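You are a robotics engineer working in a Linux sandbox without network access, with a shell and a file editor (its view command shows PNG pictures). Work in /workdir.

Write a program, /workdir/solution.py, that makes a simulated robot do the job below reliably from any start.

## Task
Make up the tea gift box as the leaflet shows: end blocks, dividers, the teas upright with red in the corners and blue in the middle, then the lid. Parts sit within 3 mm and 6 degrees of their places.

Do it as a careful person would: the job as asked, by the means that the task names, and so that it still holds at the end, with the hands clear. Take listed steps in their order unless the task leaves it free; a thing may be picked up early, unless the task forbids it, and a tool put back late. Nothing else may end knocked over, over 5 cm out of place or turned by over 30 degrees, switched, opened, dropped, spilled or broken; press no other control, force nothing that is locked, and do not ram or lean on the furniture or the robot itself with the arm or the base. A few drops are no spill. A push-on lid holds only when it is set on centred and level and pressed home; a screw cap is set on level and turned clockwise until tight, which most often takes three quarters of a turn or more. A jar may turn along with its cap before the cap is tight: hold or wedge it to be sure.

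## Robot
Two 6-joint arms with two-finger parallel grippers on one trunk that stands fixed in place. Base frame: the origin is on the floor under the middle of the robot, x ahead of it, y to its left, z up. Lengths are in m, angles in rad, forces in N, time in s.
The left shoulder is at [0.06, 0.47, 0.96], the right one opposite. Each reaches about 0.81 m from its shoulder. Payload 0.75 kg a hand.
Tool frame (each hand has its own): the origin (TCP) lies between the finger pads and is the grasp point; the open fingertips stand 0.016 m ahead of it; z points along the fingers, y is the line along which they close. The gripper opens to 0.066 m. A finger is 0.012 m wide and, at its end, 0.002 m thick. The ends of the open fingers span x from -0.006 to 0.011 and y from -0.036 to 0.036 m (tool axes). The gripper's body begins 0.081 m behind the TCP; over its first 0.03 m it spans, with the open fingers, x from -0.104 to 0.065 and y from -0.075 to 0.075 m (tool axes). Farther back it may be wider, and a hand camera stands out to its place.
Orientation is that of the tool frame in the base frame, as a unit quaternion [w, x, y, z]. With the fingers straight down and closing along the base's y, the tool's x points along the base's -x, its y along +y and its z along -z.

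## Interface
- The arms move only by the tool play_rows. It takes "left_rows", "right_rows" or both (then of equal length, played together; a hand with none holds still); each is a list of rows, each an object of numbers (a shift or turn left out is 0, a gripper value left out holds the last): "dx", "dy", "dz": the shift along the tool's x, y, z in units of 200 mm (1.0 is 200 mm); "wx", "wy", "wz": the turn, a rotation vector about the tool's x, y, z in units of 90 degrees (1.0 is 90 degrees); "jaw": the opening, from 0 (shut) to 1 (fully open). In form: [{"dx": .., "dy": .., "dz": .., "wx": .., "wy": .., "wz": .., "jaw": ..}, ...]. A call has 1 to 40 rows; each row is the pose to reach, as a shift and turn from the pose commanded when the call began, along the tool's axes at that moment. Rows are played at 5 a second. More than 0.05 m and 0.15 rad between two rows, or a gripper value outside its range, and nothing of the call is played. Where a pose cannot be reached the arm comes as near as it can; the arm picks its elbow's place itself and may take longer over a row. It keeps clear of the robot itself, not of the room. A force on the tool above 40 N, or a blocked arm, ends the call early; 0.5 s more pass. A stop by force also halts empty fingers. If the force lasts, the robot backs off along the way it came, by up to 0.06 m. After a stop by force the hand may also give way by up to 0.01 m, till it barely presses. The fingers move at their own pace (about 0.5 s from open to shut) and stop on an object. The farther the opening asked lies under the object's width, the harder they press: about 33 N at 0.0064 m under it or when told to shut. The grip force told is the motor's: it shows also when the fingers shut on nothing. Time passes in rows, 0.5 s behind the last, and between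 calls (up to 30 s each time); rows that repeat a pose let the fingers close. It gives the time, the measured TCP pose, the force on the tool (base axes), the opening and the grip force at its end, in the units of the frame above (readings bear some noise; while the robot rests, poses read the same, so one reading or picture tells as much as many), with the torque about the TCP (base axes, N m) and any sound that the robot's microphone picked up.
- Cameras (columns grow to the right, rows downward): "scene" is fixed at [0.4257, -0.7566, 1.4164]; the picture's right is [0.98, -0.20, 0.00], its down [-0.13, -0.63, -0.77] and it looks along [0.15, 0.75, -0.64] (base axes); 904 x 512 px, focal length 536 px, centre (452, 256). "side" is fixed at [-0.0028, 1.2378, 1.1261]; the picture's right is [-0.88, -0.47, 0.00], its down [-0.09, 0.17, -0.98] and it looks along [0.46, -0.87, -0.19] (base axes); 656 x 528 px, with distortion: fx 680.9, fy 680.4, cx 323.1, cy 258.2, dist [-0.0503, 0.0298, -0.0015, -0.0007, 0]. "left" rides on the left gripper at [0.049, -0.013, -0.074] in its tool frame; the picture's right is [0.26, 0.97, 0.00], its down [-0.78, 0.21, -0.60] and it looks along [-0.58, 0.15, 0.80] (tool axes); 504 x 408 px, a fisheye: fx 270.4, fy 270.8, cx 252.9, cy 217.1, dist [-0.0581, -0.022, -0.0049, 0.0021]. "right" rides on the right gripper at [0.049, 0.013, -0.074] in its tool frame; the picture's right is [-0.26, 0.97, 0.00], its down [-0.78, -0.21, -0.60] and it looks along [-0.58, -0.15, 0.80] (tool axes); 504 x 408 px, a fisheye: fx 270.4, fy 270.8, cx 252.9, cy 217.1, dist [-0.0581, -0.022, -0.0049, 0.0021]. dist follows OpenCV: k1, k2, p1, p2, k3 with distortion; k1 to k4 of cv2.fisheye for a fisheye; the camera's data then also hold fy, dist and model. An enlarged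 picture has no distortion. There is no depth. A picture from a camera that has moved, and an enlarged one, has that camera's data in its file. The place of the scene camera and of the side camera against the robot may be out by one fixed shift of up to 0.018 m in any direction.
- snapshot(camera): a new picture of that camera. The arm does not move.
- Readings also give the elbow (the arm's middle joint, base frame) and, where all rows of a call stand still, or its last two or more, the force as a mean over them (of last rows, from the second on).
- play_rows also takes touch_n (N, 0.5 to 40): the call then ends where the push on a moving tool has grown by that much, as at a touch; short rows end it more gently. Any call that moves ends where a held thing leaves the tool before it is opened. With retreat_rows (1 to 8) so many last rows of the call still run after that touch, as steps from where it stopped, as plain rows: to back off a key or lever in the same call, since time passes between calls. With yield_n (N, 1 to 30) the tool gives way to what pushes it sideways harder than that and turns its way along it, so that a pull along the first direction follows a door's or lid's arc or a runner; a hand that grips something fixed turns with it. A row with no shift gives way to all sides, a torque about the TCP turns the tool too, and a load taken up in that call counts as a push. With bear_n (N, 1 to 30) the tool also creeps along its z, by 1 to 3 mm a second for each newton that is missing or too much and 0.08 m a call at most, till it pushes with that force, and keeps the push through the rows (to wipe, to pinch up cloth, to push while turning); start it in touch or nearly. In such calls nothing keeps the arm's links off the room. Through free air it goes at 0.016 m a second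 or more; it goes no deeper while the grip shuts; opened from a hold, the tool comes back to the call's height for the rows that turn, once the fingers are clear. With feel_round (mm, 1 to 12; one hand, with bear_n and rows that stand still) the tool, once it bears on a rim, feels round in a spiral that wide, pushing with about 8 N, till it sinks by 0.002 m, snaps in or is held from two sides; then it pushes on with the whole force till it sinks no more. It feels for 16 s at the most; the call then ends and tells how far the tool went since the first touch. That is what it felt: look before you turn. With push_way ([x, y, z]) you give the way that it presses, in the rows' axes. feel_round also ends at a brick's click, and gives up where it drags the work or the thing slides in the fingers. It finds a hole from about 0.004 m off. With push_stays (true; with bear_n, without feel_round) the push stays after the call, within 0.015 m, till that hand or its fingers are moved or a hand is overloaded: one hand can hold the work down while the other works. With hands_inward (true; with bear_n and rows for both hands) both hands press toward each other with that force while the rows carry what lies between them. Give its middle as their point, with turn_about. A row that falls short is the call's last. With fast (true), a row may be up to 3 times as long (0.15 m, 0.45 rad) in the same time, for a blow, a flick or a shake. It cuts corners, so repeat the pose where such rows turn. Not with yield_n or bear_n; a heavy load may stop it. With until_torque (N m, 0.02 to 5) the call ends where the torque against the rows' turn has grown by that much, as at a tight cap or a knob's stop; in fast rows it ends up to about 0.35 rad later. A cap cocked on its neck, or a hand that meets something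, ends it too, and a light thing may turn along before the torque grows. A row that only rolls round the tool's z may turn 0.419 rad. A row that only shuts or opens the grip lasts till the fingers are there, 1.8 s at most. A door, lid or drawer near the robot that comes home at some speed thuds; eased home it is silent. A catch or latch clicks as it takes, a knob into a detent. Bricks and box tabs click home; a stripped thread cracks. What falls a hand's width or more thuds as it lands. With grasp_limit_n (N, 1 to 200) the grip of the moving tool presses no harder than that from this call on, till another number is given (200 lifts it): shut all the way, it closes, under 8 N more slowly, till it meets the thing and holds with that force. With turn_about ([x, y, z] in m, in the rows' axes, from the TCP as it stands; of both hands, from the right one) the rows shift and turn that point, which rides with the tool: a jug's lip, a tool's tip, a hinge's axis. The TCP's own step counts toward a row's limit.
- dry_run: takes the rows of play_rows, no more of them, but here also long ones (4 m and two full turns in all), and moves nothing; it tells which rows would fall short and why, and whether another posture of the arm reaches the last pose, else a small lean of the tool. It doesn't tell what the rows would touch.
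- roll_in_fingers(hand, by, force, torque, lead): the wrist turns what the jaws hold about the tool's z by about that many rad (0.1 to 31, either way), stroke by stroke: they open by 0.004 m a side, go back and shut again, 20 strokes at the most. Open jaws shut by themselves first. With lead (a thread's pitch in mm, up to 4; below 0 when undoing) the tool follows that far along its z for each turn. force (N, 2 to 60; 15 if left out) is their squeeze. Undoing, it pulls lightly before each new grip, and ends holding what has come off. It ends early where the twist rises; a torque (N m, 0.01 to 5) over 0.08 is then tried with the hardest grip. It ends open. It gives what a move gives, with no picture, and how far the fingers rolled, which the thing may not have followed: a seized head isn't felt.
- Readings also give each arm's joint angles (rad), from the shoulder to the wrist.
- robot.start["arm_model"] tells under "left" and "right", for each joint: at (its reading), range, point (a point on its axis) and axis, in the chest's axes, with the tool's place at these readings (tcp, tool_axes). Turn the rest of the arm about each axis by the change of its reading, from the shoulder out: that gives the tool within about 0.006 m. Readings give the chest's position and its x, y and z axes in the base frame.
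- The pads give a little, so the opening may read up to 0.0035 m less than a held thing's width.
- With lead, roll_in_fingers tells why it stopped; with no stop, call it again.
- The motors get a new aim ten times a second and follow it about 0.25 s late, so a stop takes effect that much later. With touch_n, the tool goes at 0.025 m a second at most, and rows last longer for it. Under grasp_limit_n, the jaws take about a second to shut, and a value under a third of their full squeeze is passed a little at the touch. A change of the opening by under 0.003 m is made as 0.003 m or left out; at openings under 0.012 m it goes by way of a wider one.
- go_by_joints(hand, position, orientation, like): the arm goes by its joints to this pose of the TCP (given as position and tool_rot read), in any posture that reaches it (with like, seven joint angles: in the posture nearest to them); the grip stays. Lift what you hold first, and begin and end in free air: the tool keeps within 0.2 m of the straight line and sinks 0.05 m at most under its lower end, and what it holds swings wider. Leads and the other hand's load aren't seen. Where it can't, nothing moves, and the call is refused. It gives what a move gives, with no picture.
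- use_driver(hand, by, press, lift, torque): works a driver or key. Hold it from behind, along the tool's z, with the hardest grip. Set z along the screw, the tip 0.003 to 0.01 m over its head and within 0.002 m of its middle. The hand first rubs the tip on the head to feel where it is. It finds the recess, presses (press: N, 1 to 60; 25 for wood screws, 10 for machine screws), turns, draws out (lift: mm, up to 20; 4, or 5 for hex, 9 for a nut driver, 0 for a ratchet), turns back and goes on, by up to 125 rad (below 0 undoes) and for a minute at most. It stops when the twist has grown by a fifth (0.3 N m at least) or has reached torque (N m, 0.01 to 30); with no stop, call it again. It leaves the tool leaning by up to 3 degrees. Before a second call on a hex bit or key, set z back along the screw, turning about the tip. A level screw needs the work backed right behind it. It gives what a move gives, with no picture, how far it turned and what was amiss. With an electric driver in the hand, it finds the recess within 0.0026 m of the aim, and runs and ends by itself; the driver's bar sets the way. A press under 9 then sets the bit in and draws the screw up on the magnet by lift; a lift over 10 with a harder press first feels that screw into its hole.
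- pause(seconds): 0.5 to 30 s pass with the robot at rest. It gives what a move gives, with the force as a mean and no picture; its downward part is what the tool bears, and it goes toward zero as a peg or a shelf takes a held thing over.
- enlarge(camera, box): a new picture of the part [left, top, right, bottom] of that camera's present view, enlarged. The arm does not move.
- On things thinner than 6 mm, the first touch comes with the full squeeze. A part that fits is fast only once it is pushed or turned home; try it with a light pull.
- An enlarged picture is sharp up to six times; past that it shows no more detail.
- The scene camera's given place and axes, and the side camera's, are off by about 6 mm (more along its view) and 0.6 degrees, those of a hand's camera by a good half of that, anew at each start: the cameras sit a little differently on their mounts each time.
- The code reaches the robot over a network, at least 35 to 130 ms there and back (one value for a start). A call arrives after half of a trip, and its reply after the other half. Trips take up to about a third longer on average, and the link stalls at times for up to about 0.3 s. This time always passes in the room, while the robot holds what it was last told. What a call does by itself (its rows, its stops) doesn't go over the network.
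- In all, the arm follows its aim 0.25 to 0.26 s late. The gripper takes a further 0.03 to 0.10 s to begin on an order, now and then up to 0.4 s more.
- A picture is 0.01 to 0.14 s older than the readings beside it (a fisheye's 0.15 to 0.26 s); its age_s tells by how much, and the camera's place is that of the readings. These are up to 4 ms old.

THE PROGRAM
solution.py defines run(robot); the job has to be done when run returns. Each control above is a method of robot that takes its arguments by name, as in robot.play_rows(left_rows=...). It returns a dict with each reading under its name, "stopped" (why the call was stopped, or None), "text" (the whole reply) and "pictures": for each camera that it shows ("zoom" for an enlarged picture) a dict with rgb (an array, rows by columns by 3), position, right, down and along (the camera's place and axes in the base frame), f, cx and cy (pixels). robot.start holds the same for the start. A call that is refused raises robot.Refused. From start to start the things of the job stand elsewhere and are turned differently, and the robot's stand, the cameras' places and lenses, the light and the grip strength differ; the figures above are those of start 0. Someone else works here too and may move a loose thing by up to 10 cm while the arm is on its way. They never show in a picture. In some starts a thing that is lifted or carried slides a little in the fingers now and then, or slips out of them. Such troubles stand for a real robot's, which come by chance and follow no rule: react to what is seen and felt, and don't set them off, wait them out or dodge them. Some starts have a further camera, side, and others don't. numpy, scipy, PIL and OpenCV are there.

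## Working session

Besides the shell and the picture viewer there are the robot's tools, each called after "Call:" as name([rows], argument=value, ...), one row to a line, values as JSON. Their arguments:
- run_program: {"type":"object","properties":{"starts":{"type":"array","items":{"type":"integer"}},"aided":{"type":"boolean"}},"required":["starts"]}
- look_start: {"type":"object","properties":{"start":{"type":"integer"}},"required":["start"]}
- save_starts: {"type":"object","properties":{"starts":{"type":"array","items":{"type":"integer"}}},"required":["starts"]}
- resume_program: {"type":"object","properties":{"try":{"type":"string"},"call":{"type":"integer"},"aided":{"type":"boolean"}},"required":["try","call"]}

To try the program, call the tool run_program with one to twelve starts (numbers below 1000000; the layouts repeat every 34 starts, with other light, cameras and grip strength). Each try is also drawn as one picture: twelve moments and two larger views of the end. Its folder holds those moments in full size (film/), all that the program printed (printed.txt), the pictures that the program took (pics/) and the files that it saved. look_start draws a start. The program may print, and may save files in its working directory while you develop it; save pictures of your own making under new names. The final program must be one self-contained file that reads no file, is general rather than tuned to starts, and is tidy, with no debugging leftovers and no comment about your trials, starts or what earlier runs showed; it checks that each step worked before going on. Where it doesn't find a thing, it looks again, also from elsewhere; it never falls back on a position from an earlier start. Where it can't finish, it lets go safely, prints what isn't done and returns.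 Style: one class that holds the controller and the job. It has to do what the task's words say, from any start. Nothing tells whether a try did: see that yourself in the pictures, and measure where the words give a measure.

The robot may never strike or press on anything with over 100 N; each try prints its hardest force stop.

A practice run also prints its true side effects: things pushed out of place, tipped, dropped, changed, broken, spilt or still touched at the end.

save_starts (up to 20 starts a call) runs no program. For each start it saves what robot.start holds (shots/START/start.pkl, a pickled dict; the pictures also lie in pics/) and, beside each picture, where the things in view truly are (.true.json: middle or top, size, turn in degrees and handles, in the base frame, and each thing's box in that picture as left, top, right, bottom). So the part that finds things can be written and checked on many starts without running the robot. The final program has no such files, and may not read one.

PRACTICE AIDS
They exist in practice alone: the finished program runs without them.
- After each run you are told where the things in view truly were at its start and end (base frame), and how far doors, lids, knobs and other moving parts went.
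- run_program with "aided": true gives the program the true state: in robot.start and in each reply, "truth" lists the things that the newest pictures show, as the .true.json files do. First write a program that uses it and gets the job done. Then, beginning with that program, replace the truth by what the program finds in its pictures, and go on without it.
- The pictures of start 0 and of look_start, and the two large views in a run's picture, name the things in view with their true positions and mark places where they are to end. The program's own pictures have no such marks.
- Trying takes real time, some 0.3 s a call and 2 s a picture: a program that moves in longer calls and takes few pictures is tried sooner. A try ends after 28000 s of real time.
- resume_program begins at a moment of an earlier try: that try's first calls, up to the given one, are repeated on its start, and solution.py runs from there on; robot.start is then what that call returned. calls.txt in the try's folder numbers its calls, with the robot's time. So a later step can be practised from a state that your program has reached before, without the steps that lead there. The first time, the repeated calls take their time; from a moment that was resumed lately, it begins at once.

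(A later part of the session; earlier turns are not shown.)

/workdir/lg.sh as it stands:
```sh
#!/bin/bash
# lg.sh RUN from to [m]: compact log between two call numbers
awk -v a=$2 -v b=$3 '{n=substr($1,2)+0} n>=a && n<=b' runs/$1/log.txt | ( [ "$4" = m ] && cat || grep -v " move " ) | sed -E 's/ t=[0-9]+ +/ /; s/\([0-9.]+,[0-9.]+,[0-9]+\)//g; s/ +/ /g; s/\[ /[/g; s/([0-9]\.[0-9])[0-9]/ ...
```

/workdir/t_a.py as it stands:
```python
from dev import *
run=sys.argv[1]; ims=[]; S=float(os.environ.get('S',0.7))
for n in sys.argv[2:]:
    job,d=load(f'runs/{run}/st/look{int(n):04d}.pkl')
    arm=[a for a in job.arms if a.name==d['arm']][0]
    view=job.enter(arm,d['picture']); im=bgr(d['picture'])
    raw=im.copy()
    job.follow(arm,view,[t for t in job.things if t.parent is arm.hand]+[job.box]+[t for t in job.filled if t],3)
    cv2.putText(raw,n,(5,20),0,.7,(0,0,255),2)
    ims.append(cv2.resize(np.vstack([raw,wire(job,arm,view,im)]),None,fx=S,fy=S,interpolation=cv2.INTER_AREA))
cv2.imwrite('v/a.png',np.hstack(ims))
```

View /workdir/runs/021_start7/film.png

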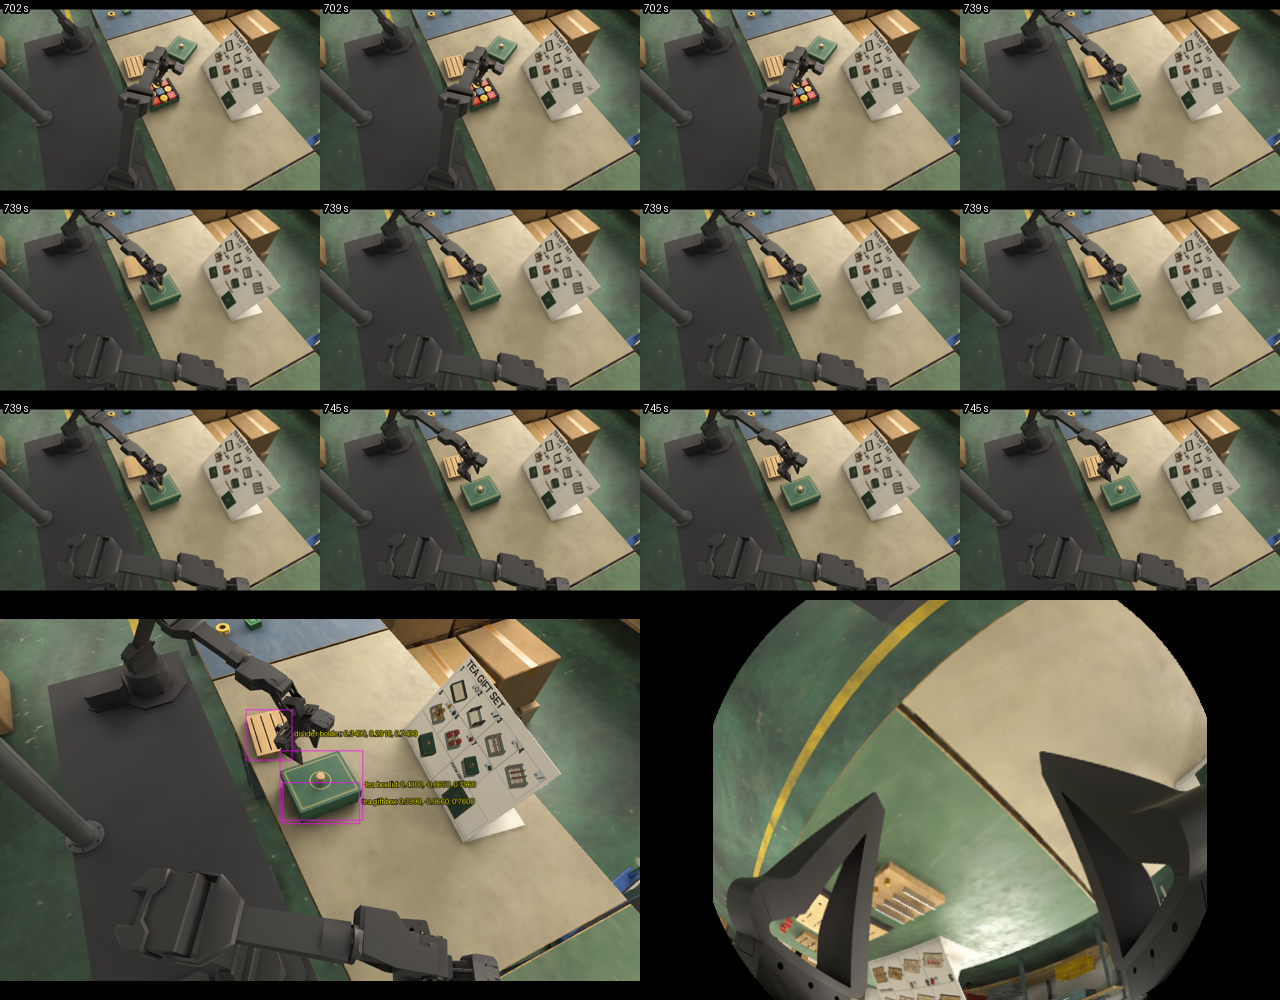

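```bash
cd /workdir && echo '{"upto":16,"troubles":3}' > cfg.json && rm -rf runs/00* runs/01[0-7]_*/pics && cat > ov.sh <<'E'
#!/bin/bash
# ov.sh RUNNO : one line per move, only what went wrong in full
for d in $(ls -d runs/$1_start* | sort -t t -k3 -n); do echo "== ${d#runs/} $(tail -1 $d/log.txt | cut -d' ' -f1,2) $(grep -c DONE $d/log.txt) done $(head -c 600 $d/printed.txt | tail -3)"
grep "MOVE\|GATE\|SETB\|SINK\|SNUG\|DRAG \|STOPPED\|NOTE" $d/log.txt | sed -E 's/ +/ /g; s/ t=[0-9]+//; s/ calls [0-9]+//; s/GATE [a-z]+/G/; s/SINK [a-z]+/S/; s/ cost.*tilt ([0-9]+).*/ t\1/; s/DRAG .*/DRAG/; s/MOVE ([a-z]{3})[a-z]* ([lr])[a-z]* place /M \1 \2/; s/BLOCKED/X/' | awk '/ M |DRAG|SNUG/{if(s!="")fl(); s=$0; bad=0; next} {if($NF!="ok")bad=1; $1=""; s=s " |" $0} function fl(){ if(bad){printf "\n  %s\n", s} else {split(s,a," "); printf " %s", (a[2]=="M"? (a[4]~/None/?"stage-":"") a[3] : a[2])} } END{fl(); print ""}' | grep -v '^$' | cut -c1-260
done
E
chmod +x ov.sh; ./ov.sh 019
```

```text
== 019_start4 #67 t=106 1 done 
 blo
  #56 M blo r1 t28 | SETBACK the box is not seen where it should be
== 019_start7 #591 t=725 15 done   #232 STOPPED stopped in row 3 (left hand): the force on the tool changed by as much as was asked; the commanded pose now lies on the row's line, as far along as the tool got
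  #341 STOPPED stopped in row 4 (right hand): the force on the tool changed by as much as was asked; the commanded pose now lies on the row's line, as far along as the tool got
  #493 STOPPED stopped in row 5 (right hand): the force on the tool cha
 DRAG blo blo DRAG lon
  #135 SNUG 0 | SETBACK the box is not seen where it should be
  #141 SNUG 0 | SETBACK the box is not seen where it should be
  #147 M lon l2 t14 | G 67 X | G 67 X | G 67 ok | G 54 ok | S 5 X | G 67 X | G 67 ok | G 54 ok | S 5 ok
  #212 M cro l4 t14 | G 40 ok | S 5 X | G 40 ok | S 5 ok
 cro DRAG yel yel yel yel blu red red red
  #527 M red r14 t21 | G 60 ok | G 40 X | G 40 X | G 40 X | G 40 ok | S 21 ok
  #575 M lid l15 t35 | SETBACK the box is not seen where it should be
== 019_start20 #209 t=263 4 done   #108 STOPPED stopped in row 4 (right hand): the force on the tool changed by as much as was asked; the commanded pose now lies on the row's line, as far along as the tool got
  #194 STOPPED stopped in row 4 (right hand): the force on the tool changed by as much as was asked; the commanded pose now lies on the row's line, as far along as the tool got
  #207 STOPPED stopped in row 3 (right hand): the force on the tool changed by as much as was asked; the commanded pose now lies on the row's line, as far along as the tool got
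 blo blo lon lon
  #148 M cro r5 t14 | G 40 X | G 40 X | G 40 X | G 40 X | G 40 ok | S 5 X | G 40 ok | S 5 X | SETBACK the cross does not go in
== 019_start30 #185 t=298 2 done   #145 STOPPED stopped in row 3 (left hand): the force on the tool changed by as much as was asked; the commanded pose now lies on the row's line, as far along as the tool got
  #163 STOPPED stopped in row 3 (left hand): the force on the tool changed by as much as was asked; the commanded pose now lies on the row's line, as far along as the tool got
  #183 STOPPED stopped in row 3 (left hand): the force on the tool changed by as much as was asked; the commanded pose now lies on the row's line, as far along as the tool got
 blo blo
  #110 DRAG | SETBACK the box is not seen where it should be
  #122 M lon l2 t7 | G 67 ok | G 54 ok | S 5 X | G 67 ok | G 54 ok | S 5 X | G 67 ok | G 54 ok | S 5 X | SETBACK the long does not go in
```

Call:
run_program(starts=[40,41,42,43,44,45,46,47], aided=true)

```text
start 40: the program ran to its end; ended at 236 s after 155 calls; force stops 0; side effects: none; picture: runs/022_start40/film.png
truly, at the start (base frame, m): tea gift box middle [0.498, -0.017, 0.76], turned 87.0 degrees; grooved end block middle [0.577, -0.227, 0.768], turned 107.0 degrees; grooved end block middle [0.646, -0.42, 0.768], turned -111.0 degrees; long divider middle [0.31, 0.214, 0.768], turned -81.0 degrees; cross divider middle [0.342, 0.219, 0.768], turned -81.0 degrees; long divider middle [0.374, 0.225, 0.768], turned -81.0 degrees; cross divider middle [0.405, 0.23, 0.768], turned -81.0 degrees; little tea carton middle [0.367, -0.303, 0.766], turned -108.0 degrees; tea tube middle [0.316, -0.227, 0.766], turned -57.0 degrees; little tea carton middle [0.51, -0.38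, 0.766], turned 112.0 degrees; tea tube middle [0.345, -0.522, 0.766], turned -27.0 degrees; little tea carton middle [0.383, -0.437, 0.766], turned 27.0 degrees; tea tube middle [0.289, -0.38, 0.766], turned -72.0 degrees; little tea carton middle [0.363, -0.032, 0.766], turned -112.0 degrees; tea tube middle [0.42, -0.194, 0.766], turned 87.0 degrees; little tea carton middle [0.604, -0.541, 0.766], turned -115.0 degrees
truly, at the end (base frame, m): tea gift box middle [0.517, -0.107, 0.76], turned 123.0 degrees; grooved end block middle [0.475, -0.042, 0.772], turned 123.0 degrees; grooved end block middle [0.56, -0.172, 0.772], turned -57.0 degrees; long divider middle [0.31, 0.214, 0.768], turned -81.0 degrees; cross divider middle [0.342, 0.219, 0.768], turned -81.0 degrees; long divider middle [0.374, 0.225, 0.768], turned -81.0 degrees; cross divider middle [0.405, 0.23, 0.768], turned -81.0 degrees; little tea carton middle [0.367, -0.303, 0.766], turned -108.0 degrees; tea tube middle [0.316, -0.227, 0.766], turned -57.0 degrees; little tea carton middle [0.51, -0.38, 0.766], turned 112.0 degrees; tea tube middle [0.345, -0.522, 0.766], turned -27.0 degrees; little tea carton middle [0.383, -0.437, 0.766], turned 27.0 degrees; tea tube middle [0.289, -0.38, 0.766], turned -72.0 degrees; little tea carton middle [0.367, -0.054, 0.766], turned -148.0 degrees; tea tube middle [0.42, -0.194, 0.766], turned 87.0 degrees; little tea carton middle [0.604, -0.541, 0.766], turned -115.0 degrees

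start 41: the program ran to its end; ended at 713 s after 579 calls; force stops 0; side effects: none; picture: runs/022_start41/film.png
truly, at the start (base frame, m): tea gift box middle [0.429, -0.055, 0.76], turned -98.0 degrees; grooved end block middle [0.574, -0.188, 0.768], turned -83.0 degrees; grooved end block middle [0.463, -0.274, 0.768], turned -103.0 degrees; long divider middle [0.306, 0.206, 0.768], turned -98.0 degrees; cross divider middle [0.337, 0.202, 0.768], turned -98.0 degrees; long divider middle [0.369, 0.197, 0.768], turned -98.0 degrees; cross divider middle [0.401, 0.193, 0.768], turned -98.0 degrees; little tea carton middle [0.323, -0.397, 0.766], turned 7.0 degrees; tea tube middle [0.47, -0.344, 0.766], turned -61.0 degrees; little tea carton middle [0.627, -0.385, 0.766], turned -24.0 degrees; tea tube middle [0.512, -0.494, 0.766], turned 42.0 degrees; little tea carton middle [0.633, -0.482, 0.766], turned 149.0 degrees; tea tube middle [0.609, -0.101, 0.766], turned 57.0 degrees; little tea carton middle [0.412, -0.465, 0.766], turned 8.0 degrees; tea tube middle [0.303, -0.484, 0.766], turned 121.0 degrees; little tea carton middle [0.319, -0.253, 0.766], turned -93.0 degrees
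truly, at the end (base frame, m): tea gift box middle [0.391, -0.063, 0.76], turned 3.0 degrees; grooved end block middle [0.315, -0.067, 0.772], turned -177.0 degrees; grooved end block middle [0.468, -0.06, 0.772], turned 2.0 degrees; long divider middle [0.39, -0.039, 0.762], turned 3.0 degrees; cross divider middle [0.414, -0.061, 0.762], turned -86.0 degrees; long divider middle [0.392, -0.086, 0.762], turned 3.0 degrees; cross divider middle [0.368, -0.064, 0.762], turned -87.0 degrees; little tea carton middle [0.346, -0.111, 0.77], turned 2.0 degrees; tea tube middle [0.393, -0.11, 0.77], turned -20.0 degrees; little tea carton middle [0.434, -0.015, 0.77], turned 3.0 degrees; tea tube middle [0.345, -0.063, 0.77], turned 67.0 degrees; little tea carton middle [0.391, -0.064, 0.77], turned -87.0 degrees; tea tube middle [0.44, -0.061, 0.77], turned 46.0 degrees; little tea carton middle [0.441, -0.107, 0.77], turned 2.0 degrees; tea tube middle [0.388, -0.015, 0.77], turned -153.0 degrees; little tea carton middle [0.343, -0.019, 0.77], turned -87.0 degrees

start 42: the program ran to its end; ended at 739 s after 601 calls; force stops 0; side effects: none; picture: runs/022_start42/film.png
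truly, at the start (base frame, m): tea gift box middle [0.583, 0.002, 0.76], turned 105.0 degrees; grooved end block middle [0.407, -0.023, 0.768], turned -160.0 degrees; grooved end block middle [0.609, -0.168, 0.768], turned 94.0 degrees; long divider middle [0.325, 0.177, 0.768], turned -70.0 degrees; cross divider middle [0.355, 0.188, 0.768], turned -70.0 degrees; long divider middle [0.385, 0.199, 0.768], turned -70.0 degrees; cross divider middle [0.415, 0.21, 0.768], turned -70.0 degrees; little tea carton middle [0.558, -0.229, 0.766], turned 173.0 degrees; tea tube middle [0.329, 0.03, 0.766], turned 123.0 degrees; little tea carton middle [0.588, -0.476, 0.766], turned -68.0 degrees; tea tube middle [0.494, -0.494, 0.766], turned 155.0 degrees; little tea carton middle [0.426, -0.149, 0.766], turned 174.0 degrees; tea tube middle [0.352, -0.338, 0.766], turned 123.0 degrees; little tea carton middle [0.349, -0.186, 0.766], turned -161.0 degrees; tea tube middle [0.498, -0.298, 0.766], turned 112.0 degrees; little tea carton middle [0.312, -0.111, 0.766], turned -4.0 degrees
truly, at the end (base frame, m): tea gift box middle [0.441, -0.003, 0.76], turned 82.0 degrees; grooved end block middle [0.429, -0.08, 0.772], turned -98.0 degrees; grooved end block middle [0.453, 0.073, 0.772], turned 81.0 degrees; long divider middle [0.464, -0.008, 0.762], turned -99.0 degrees; cross divider middle [0.444, 0.019, 0.762], turned -10.0 degrees; long divider middle [0.418, -0.001, 0.762], turned -99.0 degrees; cross divider middle [0.437, -0.027, 0.762], turned -9.0 degrees; little tea carton middle [0.493, 0.034, 0.77], turned 172.0 degrees; tea tube middle [0.396, 0.004, 0.77], turned 123.0 degrees; little tea carton middle [0.481, -0.058, 0.77], turned -9.0 degrees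; tea tube middle [0.447, 0.042, 0.77], turned -138.0 degrees; little tea carton middle [0.442, -0.005, 0.77], turned 171.0 degrees; tea tube middle [0.433, -0.051, 0.77], turned 155.0 degrees; little tea carton middle [0.388, -0.044, 0.77], turned -98.0 degrees; tea tube middle [0.489, -0.012, 0.77], turned 149.0 degrees; little tea carton middle [0.401, 0.052, 0.77], turned -9.0 degrees

start 43: the program ran to its end; ended at 809 s after 629 calls; force stops 0; side effects: none; picture: runs/022_start43/film.png
truly, at the start (base frame, m): tea gift box middle [0.501, 0.015, 0.76], turned -167.0 degrees; grooved end block middle [0.411, 0.147, 0.768], turned -83.0 degrees; grooved end block middle [0.392, -0.201, 0.768], turned 104.0 degrees; long divider middle [0.333, 0.303, 0.768], turned -78.0 degrees; cross divider middle [0.364, 0.31, 0.768], turned -78.0 degrees; long divider middle [0.396, 0.317, 0.768], turned -78.0 degrees; cross divider middle [0.427, 0.323, 0.768], turned -78.0 degrees; little tea carton middle [0.327, -0.362, 0.766], turned -72.0 degrees; tea tube middle [0.31, 0.0, 0.766], turned 108.0 degrees; little tea carton middle [0.482, -0.343, 0.766], turned -101.0 degrees; tea tube middle [0.629, -0.335, 0.766], turned -149.0 degrees; little tea carton middle [0.631, -0.257, 0.766], turned -46.0 degrees; tea tube middle [0.37, -0.454, 0.766], turned 78.0 degrees; little tea carton middle [0.535, -0.141, 0.766], turned -74.0 degrees; tea tube middle [0.508, -0.244, 0.766], turned -139.0 degrees; little tea carton middle [0.42, -0.383, 0.766], turned -3.0 degrees
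truly, at the end (base frame, m): tea gift box middle [0.37, -0.066, 0.76], turned -85.0 degrees; grooved end block middle [0.363, 0.011, 0.772], turned 95.0 degrees; grooved end block middle [0.377, -0.143, 0.772], turned -85.0 degrees; long divider middle [0.347, -0.069, 0.762], turned -84.0 degrees; cross divider middle [0.368, -0.043, 0.762], turned 6.0 degrees; long divider middle [0.393, -0.065, 0.762], turned -84.0 degrees; cross divider middle [0.372, -0.09, 0.762], turned 5.0 degrees; little tea carton middle [0.423, -0.109, 0.77], turned 3.0 degrees; tea tube middle [0.322, -0.071, 0.77], turned 112.0 degrees; little tea carton middle [0.318, -0.025, 0.77], turned 6.0 degrees; tea tube middle [0.365, -0.02, 0.77], turned -107.0 degrees; little tea carton middle [0.369, -0.066, 0.77], turned 5.0 degrees; tea tube middle [0.375, -0.112, 0.77], turned 151.0 degrees; little tea carton middle [0.411, -0.015, 0.77], turned 4.0 degrees; tea tube middle [0.417, -0.062, 0.77], turned -112.0 degrees; little tea carton middle [0.327, -0.117, 0.77], turned 95.0 degrees

start 44: the program ran to its end; ended at 867 s after 700 calls; force stops 0; side effects: none; picture: runs/022_start44/film.png
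truly, at the start (base frame, m): tea gift box middle [0.587, 0.028, 0.76], turned 83.0 degrees; grooved end block middle [0.459, 0.008, 0.768], turned 179.0 degrees; grooved end block middle [0.548, -0.254, 0.768], turned 25.0 degrees; long divider middle [0.383, 0.307, 0.768], turned -65.0 degrees; cross divider middle [0.412, 0.32, 0.768], turned -65.0 degrees; long divider middle [0.441, 0.334, 0.768], turned -65.0 degrees; cross divider middle [0.47, 0.347, 0.768], turned -65.0 degrees; little tea carton middle [0.373, -0.461, 0.766], turned 153.0 degrees; tea tube middle [0.387, 0.114, 0.766], turned 69.0 degrees; little tea carton middle [0.39, 0.014, 0.766], turned 71.0 degrees; tea tube middle [0.466, -0.158, 0.766], turned 128.0 degrees; little tea carton middle [0.483, -0.489, 0.766], turned -67.0 degrees; tea tube middle [0.347, -0.097, 0.766], turned -8.0 degrees; little tea carton middle [0.688, -0.401, 0.766], turned 88.0 degrees; tea tube middle [0.568, -0.404, 0.766], turned 20.0 degrees; little tea carton middle [0.388, -0.216, 0.766], turned -1.0 degrees
truly, at the end (base frame, m): tea gift box middle [0.425, -0.018, 0.76], turned 79.0 degrees; grooved end block middle [0.44, 0.057, 0.772], turned 79.0 degrees; grooved end block middle [0.411, -0.094, 0.772], turned -101.0 degrees; long divider middle [0.448, -0.024, 0.762], turned 79.0 degrees; cross divider middle [0.429, 0.004, 0.762], turned -12.0 degrees; long divider middle [0.402, -0.015, 0.762], turned 79.0 degrees; cross divider middle [0.421, -0.042, 0.762], turned -11.0 degrees; little tea carton middle [0.37, -0.057, 0.77], turned -101.0 degrees; tea tube middle [0.433, 0.029, 0.77], turned 41.0 degrees; little tea carton middle [0.388, 0.039, 0.77], turned -11.0 degrees; tea tube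 middle [0.471, -0.028, 0.77], turned 162.0 degrees; little tea carton middle [0.424, -0.019, 0.77], turned -11.0 degrees; tea tube middle [0.377, -0.01, 0.77], turned -12.0 degrees; little tea carton middle [0.479, 0.019, 0.77], turned 169.0 degrees; tea tube middle [0.415, -0.065, 0.77], turned 94.0 degrees; little tea carton middle [0.462, -0.075, 0.77], turned -11.0 degrees

start 45: the program ran to its end; ended at 430 s after 294 calls; force stops 0; side effects: tea yellow is still touched; picture: runs/022_start45/film.png
truly, at the start (base frame, m): tea gift box middle [0.436, 0.107, 0.76], turned -178.0 degrees; grooved end block middle [0.533, -0.207, 0.768], turned 142.0 degrees; grooved end block middle [0.616, -0.156, 0.768], turned -5.0 degrees; long divider middle [0.311, 0.32, 0.768], turned -76.0 degrees; cross divider middle [0.342, 0.328, 0.768], turned -76.0 degrees; long divider middle [0.373, 0.336, 0.768], turned -76.0 degrees; cross divider middle [0.404, 0.344, 0.768], turned -76.0 degrees; little tea carton middle [0.452, -0.382, 0.766], turned -104.0 degrees; tea tube middle [0.47, -0.302, 0.766], turned 89.0 degrees; little tea carton middle [0.341, -0.007, 0.766], turned -3.0 degrees; tea tube middle [0.494, -0.452, 0.766], turned -53.0 degrees; little tea carton middle [0.348, -0.301, 0.766], turned 45.0 degrees; tea tube middle [0.373, -0.187, 0.766], turned 128.0 degrees; little tea carton middle [0.47, -0.04, 0.766], turned -147.0 degrees; tea tube middle [0.638, 0.07, 0.766], turned -80.0 degrees; little tea carton middle [0.283, -0.191, 0.766], turned 43.0 degrees
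truly, at the end (base frame, m): tea gift box middle [0.372, 0.05, 0.76], turned 61.0 degrees; grooved end block middle [0.409, 0.117, 0.772], turned 61.0 degrees; grooved end block middle [0.334, -0.018, 0.772], turned -119.0 degrees; long divider middle [0.393, 0.04, 0.762], turned -119.0 degrees; cross divider middle [0.384, 0.071, 0.762], turned 151.0 degrees; long divider middle [0.352, 0.062, 0.762], turned -119.0 degrees; cross divider middle [0.361, 0.031, 0.762], turned 151.0 degrees; little tea carton middle [0.452, -0.382, 0.766], turned -104.0 degrees; tea tube middle [0.349, 0.007, 0.784], turned 143.0 degrees; little tea carton middle [0.297, -0.082, 0.766], turned -88.0 degrees; tea tube middle [0.494, -0.452, 0.766], turned -53.0 degrees; little tea carton middle [0.348, -0.301, 0.766], turned 45.0 degrees; tea tube middle [0.373, -0.187, 0.766], turned 128.0 degrees; little tea carton middle [0.47, -0.04, 0.766], turned -147.0 degrees; tea tube middle [0.638, 0.07, 0.766], turned -80.0 degrees; little tea carton middle [0.283, -0.191, 0.766], turned 43.0 degrees

start 46: the program ran to its end; ended at 73 s after 38 calls; force stops 0; side effects: tea end is still touched; picture: runs/022_start46/film.png
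truly, at the start (base frame, m): tea gift box middle [0.597, -0.019, 0.76], turned 18.0 degrees; grooved end block middle [0.434, 0.037, 0.768], turned -160.0 degrees; grooved end block middle [0.645, -0.183, 0.768], turned -55.0 degrees; long divider middle [0.348, 0.306, 0.768], turned -91.0 degrees; cross divider middle [0.38, 0.306, 0.768], turned -91.0 degrees; long divider middle [0.412, 0.306, 0.768], turned -91.0 degrees; cross divider middle [0.444, 0.305, 0.768], turned -91.0 degrees; little tea carton middle [0.569, -0.491, 0.766], turned 174.0 degrees; tea tube middle [0.361, 0.068, 0.766], turned -25.0 degrees; little tea carton middle [0.41, -0.075, 0.766], turned 72.0 degrees; tea tube middle [0.458, -0.225, 0.766], turned -97.0 degrees; little tea carton middle [0.383, -0.493, 0.766], turned -8.0 degrees; tea tube middle [0.667, -0.308, 0.766], turned -58.0 degrees; little tea carton middle [0.538, -0.245, 0.766], turned -113.0 degrees; tea tube middle [0.381, -0.277, 0.766], turned 13.0 degrees; little tea carton middle [0.479, -0.366, 0.766], turned 13.0 degrees
truly, at the end (base frame, m): tea gift box middle [0.597, -0.019, 0.76], turned 18.0 degrees; grooved end block middle [0.435, 0.036, 0.846], turned -160.0 degrees; grooved end block middle [0.645, -0.183, 0.768], turned -55.0 degrees; long divider middle [0.348, 0.306, 0.768], turned -91.0 degrees; cross divider middle [0.38, 0.306, 0.768], turned -91.0 degrees; long divider middle [0.412, 0.306, 0.768], turned -91.0 degrees; cross divider middle [0.444, 0.305, 0.768], turned -91.0 degrees; little tea carton middle [0.569, -0.491, 0.766], turned 174.0 degrees; tea tube middle [0.361, 0.068, 0.766], turned -25.0 degrees; little tea carton middle [0.41, -0.075, 0.766], turned 72.0 degrees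; tea tube middle [0.458, -0.225, 0.766], turned -97.0 degrees; little tea carton middle [0.383, -0.493, 0.766], turned -8.0 degrees; tea tube middle [0.667, -0.308, 0.766], turned -58.0 degrees; little tea carton middle [0.538, -0.245, 0.766], turned -113.0 degrees; tea tube middle [0.381, -0.277, 0.766], turned 13.0 degrees; little tea carton middle [0.479, -0.366, 0.766], turned 13.0 degrees

start 47: the program ran to its end; ended at 884 s after 708 calls; force stops 0; side effects: tea red is still touched; picture: runs/022_start47/film.png
truly, at the start (base frame, m): tea gift box middle [0.45, 0.135, 0.76], turned 166.0 degrees; grooved end block middle [0.521, -0.015, 0.768], turned -117.0 degrees; grooved end block middle [0.518, -0.326, 0.768], turned 25.0 degrees; long divider middle [0.326, 0.43, 0.768], turned -82.0 degrees; cross divider middle [0.357, 0.434, 0.768], turned -82.0 degrees; long divider middle [0.389, 0.439, 0.768], turned -82.0 degrees; cross divider middle [0.421, 0.443, 0.768], turned -82.0 degrees; little tea carton middle [0.421, -0.333, 0.766], turned -179.0 degrees; tea tube middle [0.397, -0.09, 0.766], turned -116.0 degrees; little tea carton middle [0.645, -0.232, 0.766], turned 131.0 degrees; tea tube middle [0.486, -0.163, 0.766], turned -25.0 degrees; little tea carton middle [0.659, -0.352, 0.766], turned -132.0 degrees; tea tube middle [0.428, -0.233, 0.766], turned 24.0 degrees; little tea carton middle [0.597, -0.143, 0.766], turned -12.0 degrees; tea tube middle [0.353, 0.003, 0.766], turned -89.0 degrees; little tea carton middle [0.311, -0.222, 0.766], turned -46.0 degrees
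truly, at the end (base frame, m): tea gift box middle [0.393, 0.002, 0.76], turned 137.0 degrees; grooved end block middle [0.449, -0.051, 0.772], turned -43.0 degrees; grooved end block middle [0.339, 0.054, 0.772], turned 137.0 degrees; long divider middle [0.378, -0.015, 0.762], turned -44.0 degrees; cross divider middle [0.377, 0.018, 0.762], turned 47.0 degrees; long divider middle [0.41, 0.019, 0.762], turned -44.0 degrees; cross divider middle [0.411, -0.014, 0.762], turned 47.0 degrees; little tea carton middle [0.327, -0.001, 0.77], turned -43.0 degrees; tea tube middle [0.425, 0.037, 0.77], turned -115.0 degrees; little tea carton middle [0.46, 0.006, 0.77], turned 137.0 degrees; tea tube middle [0.426, -0.031, 0.77], turned 52.0 degrees; little tea carton middle [0.393, 0.003, 0.77], turned -133.0 degrees; tea tube middle [0.359, 0.034, 0.77], turned 100.0 degrees; little tea carton middle [0.391, 0.067, 0.806], turned 46.0 degrees; tea tube middle [0.36, -0.033, 0.77], turned -95.0 degrees; little tea carton middle [0.395, -0.064, 0.77], turned 47.0 degrees
```

```bash
cd /workdir; ./ov.sh 022
```

```text
== 022_start40 #155 t=236 2 done 
 DRAG
  #61 M blo r1 t21 | SETBACK the block is not seen where it should be
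 blo
  #94 M blo rNone t7 | SETBACK the block is not seen where it should be
 blo
  #147 M red rNone t7 | STOPPED stopped in row 4 (right hand): the held thing left the tool; the commanded pose is now the measured one | SETBACK the right arm was stopped
== 022_start41 #579 t=713 16 done 
 DRAG blo blo SNUG DRAG lon lon DRAG cro
  #224 M cro l5 t14 | G 40 X | G 40 ok | S 5 ok
 DRAG yel yel
  #333 M yel r9 t14 | SETBACK the yellow has moved
 yel yel blu red
  #456 M red r13 t7 | G 60 ok | G 40 X | G 40 ok | S 21 ok
 red red lid
== 022_start42 #601 t=738 17 done 
 DRAG blo stage-blo blo DRAG
  #122 M lon l3 t21 | G 67 X | G 67 ok | G 54 ok | S 5 ok
 lon DRAG cro cro yel yel yel yel
  #406 M blu r10 t21 | G 60 ok | G 40 X | G 40 X | G 40 ok | S 25 ok
 red red red
  #529 M red r13 t35 | G 60 ok | G 40 X | G 40 X | G 40 ok | S 25 ok
 lid
== 022_start43 #629 t=808 17 done 
 DRAG blo blo SNUG DRAG
  #119 M lon l2 t0 | G 67 X | G 67 ok | G 54 ok | S 5 ok
 lon cro cro
  #249 M yel rNone t7 | SETBACK the yellow has moved
 stage-yel DRAG
  #282 M yel r8 t0 | G 60 ok | G 40 X | G 40 ok | S 5 ok
 yel yel yel blu red
  #468 M red r14 t0 | G 60 ok | G 40 X | G 40 X | G 40 X | G 40 X | G 60 X | G 60 ok | G 40 ok | S 25 ok
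 red
  #563 M red r11 t7 | G 60 ok | G 40 X | G 40 ok | S 21 ok
 lid
== 022_start44 #700 t=867 19 done 
 DRAG blo DRAG
  #78 M blo r0 t21 | SETBACK the block is not seen where it should be
 blo SNUG stage-red stage-yel DRAG lon
  #221 M lon l3 t28 | G 67 ok | G 54 X | G 54 ok | S 5 ok
 DRAG cro cro stage-yel DRAG yel yel yel yel
  #469 M blu r10 t21 | G 60 ok | G 40 X | G 40 ok | S 21 ok
 red red red
  #592 M red r12 t28 | G 60 ok | G 40 X | G 40 X | G 40 X | G 40 X | G 60 ok | G 40 X | G 40 X | G 40 ok | S 25 ok
 lid
== 022_start45 #294 t=430 7 done 
 DRAG blo blo lon
  #129 M lon l3 t0 | G 67 X | G 67 ok | G 54 ok | S 5 ok
  #168 M cro l5 t0 | G 40 ok | S 5 X | G 40 ok | S 5 ok
 cro stage-red DRAG
  #268 M yel r6 t14 | G 60 ok | G 40 ok | SETBACK the yellow is not seen where it should be
== 022_start46 #38 t=73 0 done 
  #29 M blo rNone t20 | SETBACK the block is not seen where it should be
== 022_start47 #708 t=884 17 done 
 DRAG blo
  #66 M blo l0 t28 | SETBACK the block is not seen where it should be
 stage-blo blo SNUG
  #147 M lon l3 t0 | G 67 X | G 67 X | G 67 X | G 67 X | G 67 ok | G 54 ok | S 5 ok
 SNUG lon cro cro stage-yel DRAG stage-yel DRAG yel yel yel yel blu red red red
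  #588 M red r13 t28 | G 60 ok | G 40 X | G 40 X | G 40 X | G 40 X | G 60 ok | G 40 X | G 40 X | G 40 X | G 40 X | G 60 ok | G 40 X | G 40 X | G 40 X | G 40 X | SETBACK the red does not go in
```

```bash
cd /workdir && for a in "022_start40 61 70" "022_start40 94 100" "022_start44 78 86" "022_start46 29 40" "022_start47 66 74"; do set -- $a; awk -v a=$2 -v b=$3 '{n=substr($1,2)+0} n>=a && n<=b' runs/$1/log.txt | grep "look\|SETB" | cut -c1-150 | sed -E 's/ +/ /g' | head -5; echo; done
```

```text
#61 t=124 look r box(0.97,1.0,7) blo(0.98,1.0,3) blo(0.99,0.9,4) 
#63 t=129 look r blo(0.88,1.0,6) blo(0.95,0.9,7) box(0.91,1.0,5) 
#65 t=130 look r blo?(0.79,1.0,2)** blo?(0.64,0.8,7)** box(0.87,0.9,4)* 
#66 t=130 look r blo?(0.72,1.0,5)** blo?(0.75,1.0,5)** box(0.94,0.9,4) 
#66 t=130 SETBACK the block is not seen where it should be

#94 t=154 look r box(0.98,1.0,13) blo(0.94,0.9,9) 
#96 t=159 look r blo!NO(0.01,0.0,5)** box(0.96,0.9,4) 
#97 t=159 look r blo!NO(0.01,0.0,5)** box(0.97,1.0,4) 
#97 t=159 SETBACK the block is not seen where it should be

#78 t=126 look r box(0.89,1.0,9) yel(0.98,1.0,7) blo(0.93,1.0,6) 
#80 t=131 look r blo!NO(0.02,0.0,4)** red(1.00,1.6,10) yel(1.00,1.0,2) rac(0.99,1.0,2) 
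#81 t=131 look r blo!NO(0.03,0.0,6)** red(1.00,1.6,10) yel(0.99,1.0,2) rac(0.99,1.0,2) 
#81 t=131 SETBACK the block is not seen where it should be

#29 t=62 look r blo(0.99,0.9,8) box(0.94,1.0,9) red(1.00,1.5,4) yel(0.98,1.0,8) 
#31 t=69 look r blo(0.99,1.0,6) yel(1.00,1.0,4) lid(0.99,0.9,4) 
#33 t=70 look r blo(1.00,0.9,6) yel(1.00,1.0,2) lid(0.98,0.9,3) 
#37 t=73 look r blo!NO(0.53,0.8,4)** box(0.97,0.9,2) yel(0.98,1.0,7) lid(0.99,0.9,7) | in hand [ 1.15 -0. 0.51 -0. 0.42 -0. ]
#38 t=73 look r blo?(0.57,0.7,5)** box(0.96,0.9,2) yel(1.00,1.0,7) lid(0.99,0.9,7) | in hand [ 1.15 -0. 0.51 -0. 0.42 -0. ]

#66 t=109 look l box(0.89,1.0,12) blo(0.99,0.9,9) 
#68 t=115 look l blo!NO(0.18,0.0,4)** red(1.00,1.7,2) 
#69 t=115 look l blo!NO(0.18,0.0,4)** red(1.00,1.7,2) 
#69 t=115 SETBACK the block is not seen where it should be
```

```bash
cd /workdir && S=0.7 python t_a.py 022_start40 65 66 && cp v/a.png v/b.png && S=0.7 python t_a.py 022_start46 33 37 && python -c "
import cv2,numpy as np; cv2.imwrite('v/a.png',np.hstack([cv2.imread('v/b.png'),cv2.imread('v/a.png')]))"; ./lg.sh 022_start46 29 40 m; ./lg.sh 022_start40 140 156 m
```

```text
#29 look r blo box red yel 
#29 SIDE block [0.4 0.0] 20 evidence 4.6
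#29 MOVE block right place None cost 6.5 tilt 20 [0.4 0.0]
#30 move r 13 L0.2 miss [-0.9 -0.7 -1.1] F [-12.7, -16.6, 1.3] 
#31 look r blo yel lid 
#32 move r 1 L0.7 miss [0.3 0.6 -0.2] F [1.7, 2.3, 4.3] 
#33 look r blo yel lid 
#34 move r 1 L0.6 miss [0.1 -0.8 -0.3] F [3.3, 3.1, 4.6] 
#35 jaws r 0 -> 15.1 20.5
#36 move r 4 L0.3 miss [-1.4 -1.7 -2.4] F [1.9, 1.5, -7.9] 
#37 look r blo!NO** box yel lid | H [1.1 -0. 0.5 -0. 0.4 -0. ]
#38 look r blo?** box yel lid | H [1.1 -0. 0.5 -0. 0.4 -0. ]
#38 SETBACK the block is not seen where it should be
#140 move r 4 L0.3 miss [-3.5 6.7 2.8] F [1.2, 1.2, 7.5] 
#141 look r blo* box | H [-0.5 -0.1 -3.7 1.1 -0.9 0.4] S [15.9 0.4 1.7 0.7 -1.5 0.8]
#142 move r 7 L0 miss [-1. 1.8 -1.7] F [16.4, 9.9, -6.9] 
#143 look r blo box | H [-0.5 -0.1 -3.7 1.2 -1.1 0.4 ] S [-3.4 0.8 2.8 0.1 -0.1 0.2]
#144 jaws r 29 -> 29.1 0.1
#145 move r 1 L0.3 miss [-0.2 -0.5 -1.4] F [-0.3, 1.0, -7.9] 
#146 move r 6 L0.2 miss [0.9 -2.8 0.3] F [0.5, 0.8, -7.1] 
#147 look r box blo blo 
#147 VIEW blo [0.3 0.2 0.8 -0. 0.1 0.1] | blo [-0.9 -0.7 0.3 -0.1 0.1 -0.2]
#147 TRUE groove [77.4 -0.2 32. ] y0 t0 | groove [-77.9 -0.7 32. ] y0 t0
#147 DONE block [0.2 0.2 0.7 -0.0 0.1 0.1]
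#147 STEP 2
#147 MOVE red right place None cost 3.7 tilt 7 [0.3 -0.0]
#148 move r 5 L0.2 miss [-2.7 -0.6 -2.0] F [2.5, 4.6, 2.6] 
#149 look r red box blo 
#150 move r 1 L0.7 miss [0.6 -1.1 -0.4] F [0.6, -0.1, 4.8] 
#151 look r red box blo 
#152 move r 1 L0.6 miss [1.1 -0.1 0.7] F [2.2, 3.0, 4.8] 
#153 jaws r 0 -> 39.9 10.0
#154 STOPPED stopped in row 4 (right hand): the held thing left the tool; the commanded pose is now the measured one
#155 move r 4 L0.3 miss [-1.6 -0.8 1.6] F [2.0, 3.0, -1.5] 
#155 SETBACK the right arm was stopped
```

View /workdir/v/a.png

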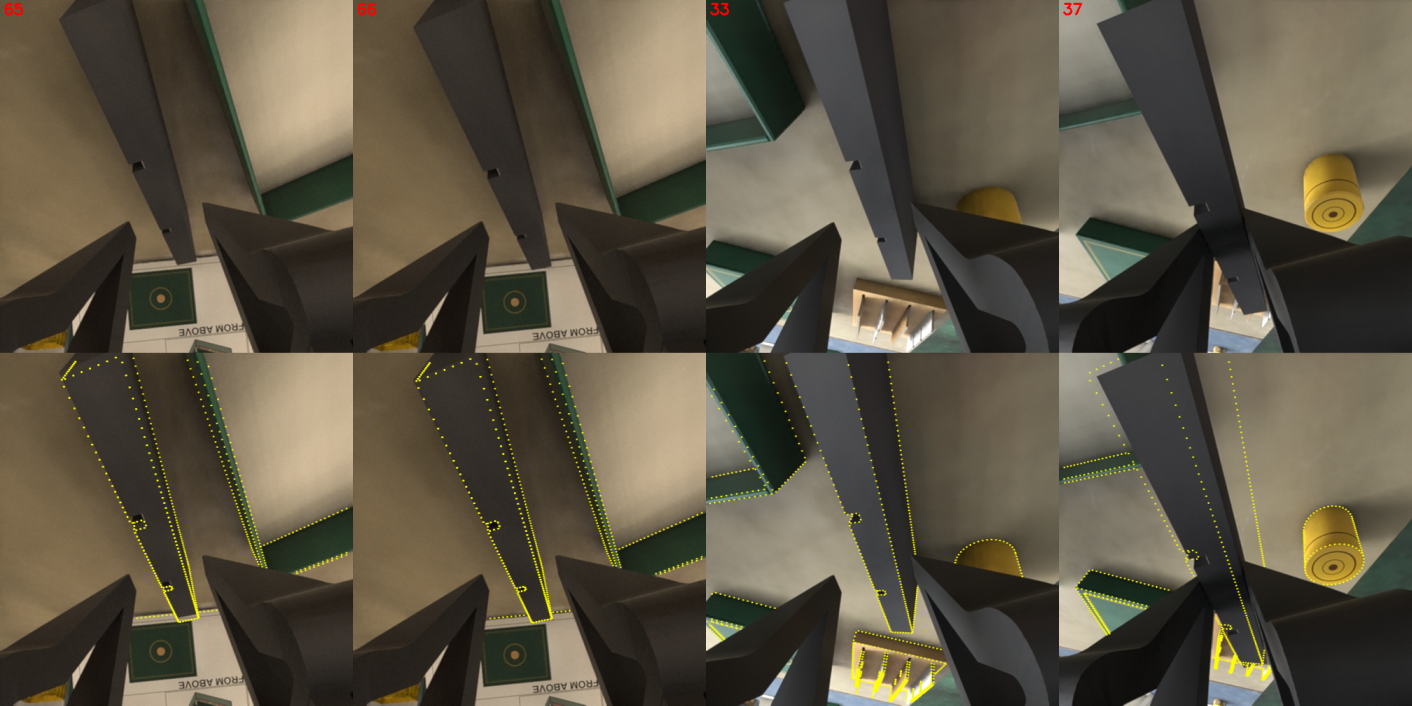

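```bash
cd /workdir && W=190 ./lg.sh 022_start47 585 640 | grep -v jaws | sed -E 's/(VIEW|TRUE)(.{400}).*/\1\2/' | head -24; grep -n "TRUE" runs/022_start47/log.txt | tail -1 | cut -c1-600; grep "VIEW" runs/022_start47/log.txt | tail -1 | sed -E 's/ +/ /g' | cut -c1-700
```

```text
#588 look r box blo blo lon? lon cro cro yel yel yel yel blu red red red lid 
#588 VIEW blo [1.6 -1.1 1.4 0. 0.1 -0. ] | blo [0.6 1.1 1.2 0. 0. 0.3] | lon [1.3 -0.3 0.7 0.5 -1. -0.4] | lon [0.5 -1.1 1.1 0.1 -0.1 -0.3] | cro [-0.5 -0.2 1.4 0.4 -0.7 0.1] | cro [-0.7 -0.
#588 TRUE groove [75.7 -0.6 32. ] y-0 t0 | groove [-77.1 -0.8 32. ] y0 t0 | long d [-1.1 -24.7 22. ] y-0 t0 | cross [-24.8 -0.3 22. ] y0 t0 | long d [-1. 22.6 22. ] y-0 t0 | cross [22.6 -0.4
#588 DONE red [1.1 -0.4 -0.1 0.1 0.7 -0.4]
#588 STEP 14
#588 MOVE red right place 13 cost 6.4 tilt 28 [0.6 -0.1]
#590 look r red 
#592 look r red 
#596 look r red | H [4.8 0.5 3.0 0.3 1.0 -0.5] S [-4.9 -292.3 75.7 0.0 -0.6 -58.2]
#598 look r box? red blo cro lon? yel | H [5.1 0.4 3.2 0.2 0.7 -0.3 ] S [-2.7 5.2 75.3 -0.4 0.1 0.0]
#600 look r red blo cro lon? yel | H [5.2 0.4 3.2 0.2 0.6 -0.2] S [-0.2 -0.9 69.7 0.1 -0.0 0.0]
#603 look r red blo cro? yel blu | H [5.0 0.3 3.5 0.2 -0.0 -0.2] S [-1.0 -1.4 49.9 0.3 0.5 0.0]
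#603 GATE red 60 ok calls 5
#605 look r red blo cro? yel blu | H [5.1 0.3 3.5 0.2 0.0 -0.2] S [0.0 -1.9 48.2 -0.1 -0.1 -0. ]
#610 look r red blo cro? yel blu | H [5.6 0.3 3.2 0.1 -0.3 -0.2] S [2.0 0.3 36.2 -0.1 -0.1 0.2]
#610 GATE red 40 BLOCKED calls 7
#612 look r red blo cro? yel blu | H [5.4 0.3 3.4 0.1 -2.5 -0.2] S [-1.1 0.3 46.9 0.1 1.7 0.0]
#623 look r red blo?** cro? yel blu yel?** red | H [4.9 0.3 3.8 0.1 -4.1 -0.2] S [-1.2 -2.2 36.0 0.3 1.4 0.0]
#623 GATE red 40 BLOCKED calls 13
#625 look r red blo* cro? yel blu | H [5.1 0.3 3.8 0.1 -4.5 -0.2 ] S [-0.1 1.9 48.0 -0.1 0.0 0.3]
#628 look r red blo cro? yel* blu | H [5.2 0.3 3.8 0.0 -5.8 -0.1] S [0.9 2.1 36.6 0.2 0.6 -0. ]
#628 GATE red 40 BLOCKED calls 5
#630 look r red blo cro? yel blu | H [5.3 0.3 3.8 0.0 -6.2 -0.1] S [0.0 0.4 48.4 0.2 0.1 0.2]
#635 look r red blo* yel blu | H [5.2 0.3 3.9 0.0 -7.5 -0.2 ] S [0.6 -1.5 36.7 -0.0 0.6 0.2]
727:#588 t=790 TRUE groove [75.7 -0.6 32. ] y-0 t0 | groove [-77.1  -0.8  32. ] y0 t0 | long d [ -1.1 -24.7  22. ] y-0 t0 | cross  [-24.8  -0.3  22. ] y0 t0 | long d [-1.  22.6 22. ] y-0 t0 | cross  [22.6 -0.4 22. ] y0 t0 | little [-48.2 -48.   30. ] y-0 t0 | tea tu [-1.3 47.4 30. ] y18 t0 | little [46.1 47.3 30. ] y0 t0 | tea tu [44.5 -2.9 30. ] y5 t0 | little [-2.1  0.7 30. ] y-0 t0 | tea tu [-47.4  -1.3  30. ] y-37 t0 | tea tu [  0.6 -48.1  30. ] y38 t0 | little [ 46.5 -48.2  30. ] y0 t0
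#588 t=790 VIEW blo [ 1.6 -1.1 1.4 0. 0.1 -0. ] | blo [0.6 1.1 1.2 0. 0. 0.3] | lon [ 1.3 -0.3 0.7 0.5 -1. -0.4] | lon [ 0.5 -1.1 1.1 0.1 -0.1 -0.3] | cro [-0.5 -0.2 1.4 0.4 -0.7 0.1] | cro [-0.7 -0.4 1.8 0.5 -0.9 -0.3] | yel [-0.4 3. 0.8 -0.1 -0.2 0. ] | yel [-1.1 1.5 1.4 0.2 -0.4 -0. ] | yel [-0.3 0.1 0.8 0.3 0.5 -0. ] | yel [-1.6 -1.6 1. 0.1 -0.2 0. ] | blu [0.6 1.5 1.1 0.1 0.2 0.3] | red [ 1.2 -0.5 -0.1 0.2 0.7 -0.4] | red [-1. 0.1 0.7 -0.6 -0.1 0.4] | red [ 0.1 0. 1.1 -0.4 -0.3 -0.2]
```

```bash
cd /workdir && ./lg.sh 022_start47 605 636 m | grep move | cut -c1-80 | head -28; S=0.75 python t_a.py 022_start47 605 610 623 628
```

```text
#606 move r 1 L0.6 miss [1.0 -0.9 0.1] F [0.9, 0.4, 5.0] 
#607 move r 1 L0.3 miss [3.9 -3.6 -2.7] F [2.6, 2.7, -8.2] 
#608 move r 1 L0.6 miss [-0.1 0.1 -0.6] F [2.2, 2.7, 4.5] 
#609 move r 1 L0 miss [1.1 1.9 5.9] F [1.9, -0.2, 7.6] 
#611 move r 1 L0.3 miss [-0.0 1.0 -0.1] F [10.5, 17.1, -7.8] 
#613 move r 1 L0.6 miss [0.6 0.3 0.7] F [10.3, 17.8, -6.2] 
#614 move r 1 L0.3 miss [3.0 -3.4 -2.0] F [2.9, 2.3, -9.3] 
#615 move r 1 L0.6 miss [-0.8 0.2 0.1] F [-0.8, -2.3, 2.9] 
#616 move r 1 L0.3 miss [2.8 -2.0 -1.6 ] F [1.8, 2.0, -8.4] 
#617 move r 1 L0.6 miss [-1.8 0.7 1.1] F [1.3, 0.7, 5.0] 
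#618 move r 1 L0.3 miss [1.9 -1.7 -1.2 ] F [3.0, 2.1, -8.4] 
#619 move r 1 L0.6 miss [-0.5 1.1 0.4] F [1.3, 1.1, 3.5] 
#620 move r 1 L0.3 miss [0.6 -0.7 -0.1] F [3.2, 1.5, -9.0] 
#621 move r 1 L0.6 miss [-0.7 -0.0 0.1] F [0.1, 1.0, 3.9] 
#622 move r 1 L0 miss [0.3 1.5 5.1] F [0.9, 2.0, 7.8] 
#624 move r 1 L0.3 miss [-1.0 1.9 1.7] F [9.6, 15.5, -7.4] 
#626 move r 1 L0.6 miss [-0.2 0.2 -0.0] F [1.6, 0.8, 3.6] 
#627 move r 1 L0 miss [1.1 1.3 4.0] F [0.4, 2.0, 7.3] 
#629 move r 1 L0.3 miss [0.2 0.5 1.5] F [8.8, 16.9, -6.4] 
#631 move r 1 L0.6 miss [0.7 -1.0 -1.0] F [-1.0, -1.0, 4.9] 
#632 move r 1 L0.3 miss [-1.0 0.3 -0.4] F [1.9, 1.7, -8.6] 
#633 move r 1 L0.6 miss [-0.2 0.0 0.9] F [0.7, 1.0, 4.2] 
#634 move r 1 L0 miss [1.5 1.4 5.8] F [1.1, 0.8, 8.4] 
#636 move r 2 L0.3 miss [0.8 1.5 1.8 ] F [2.5, 3.0, -8.1] 
```

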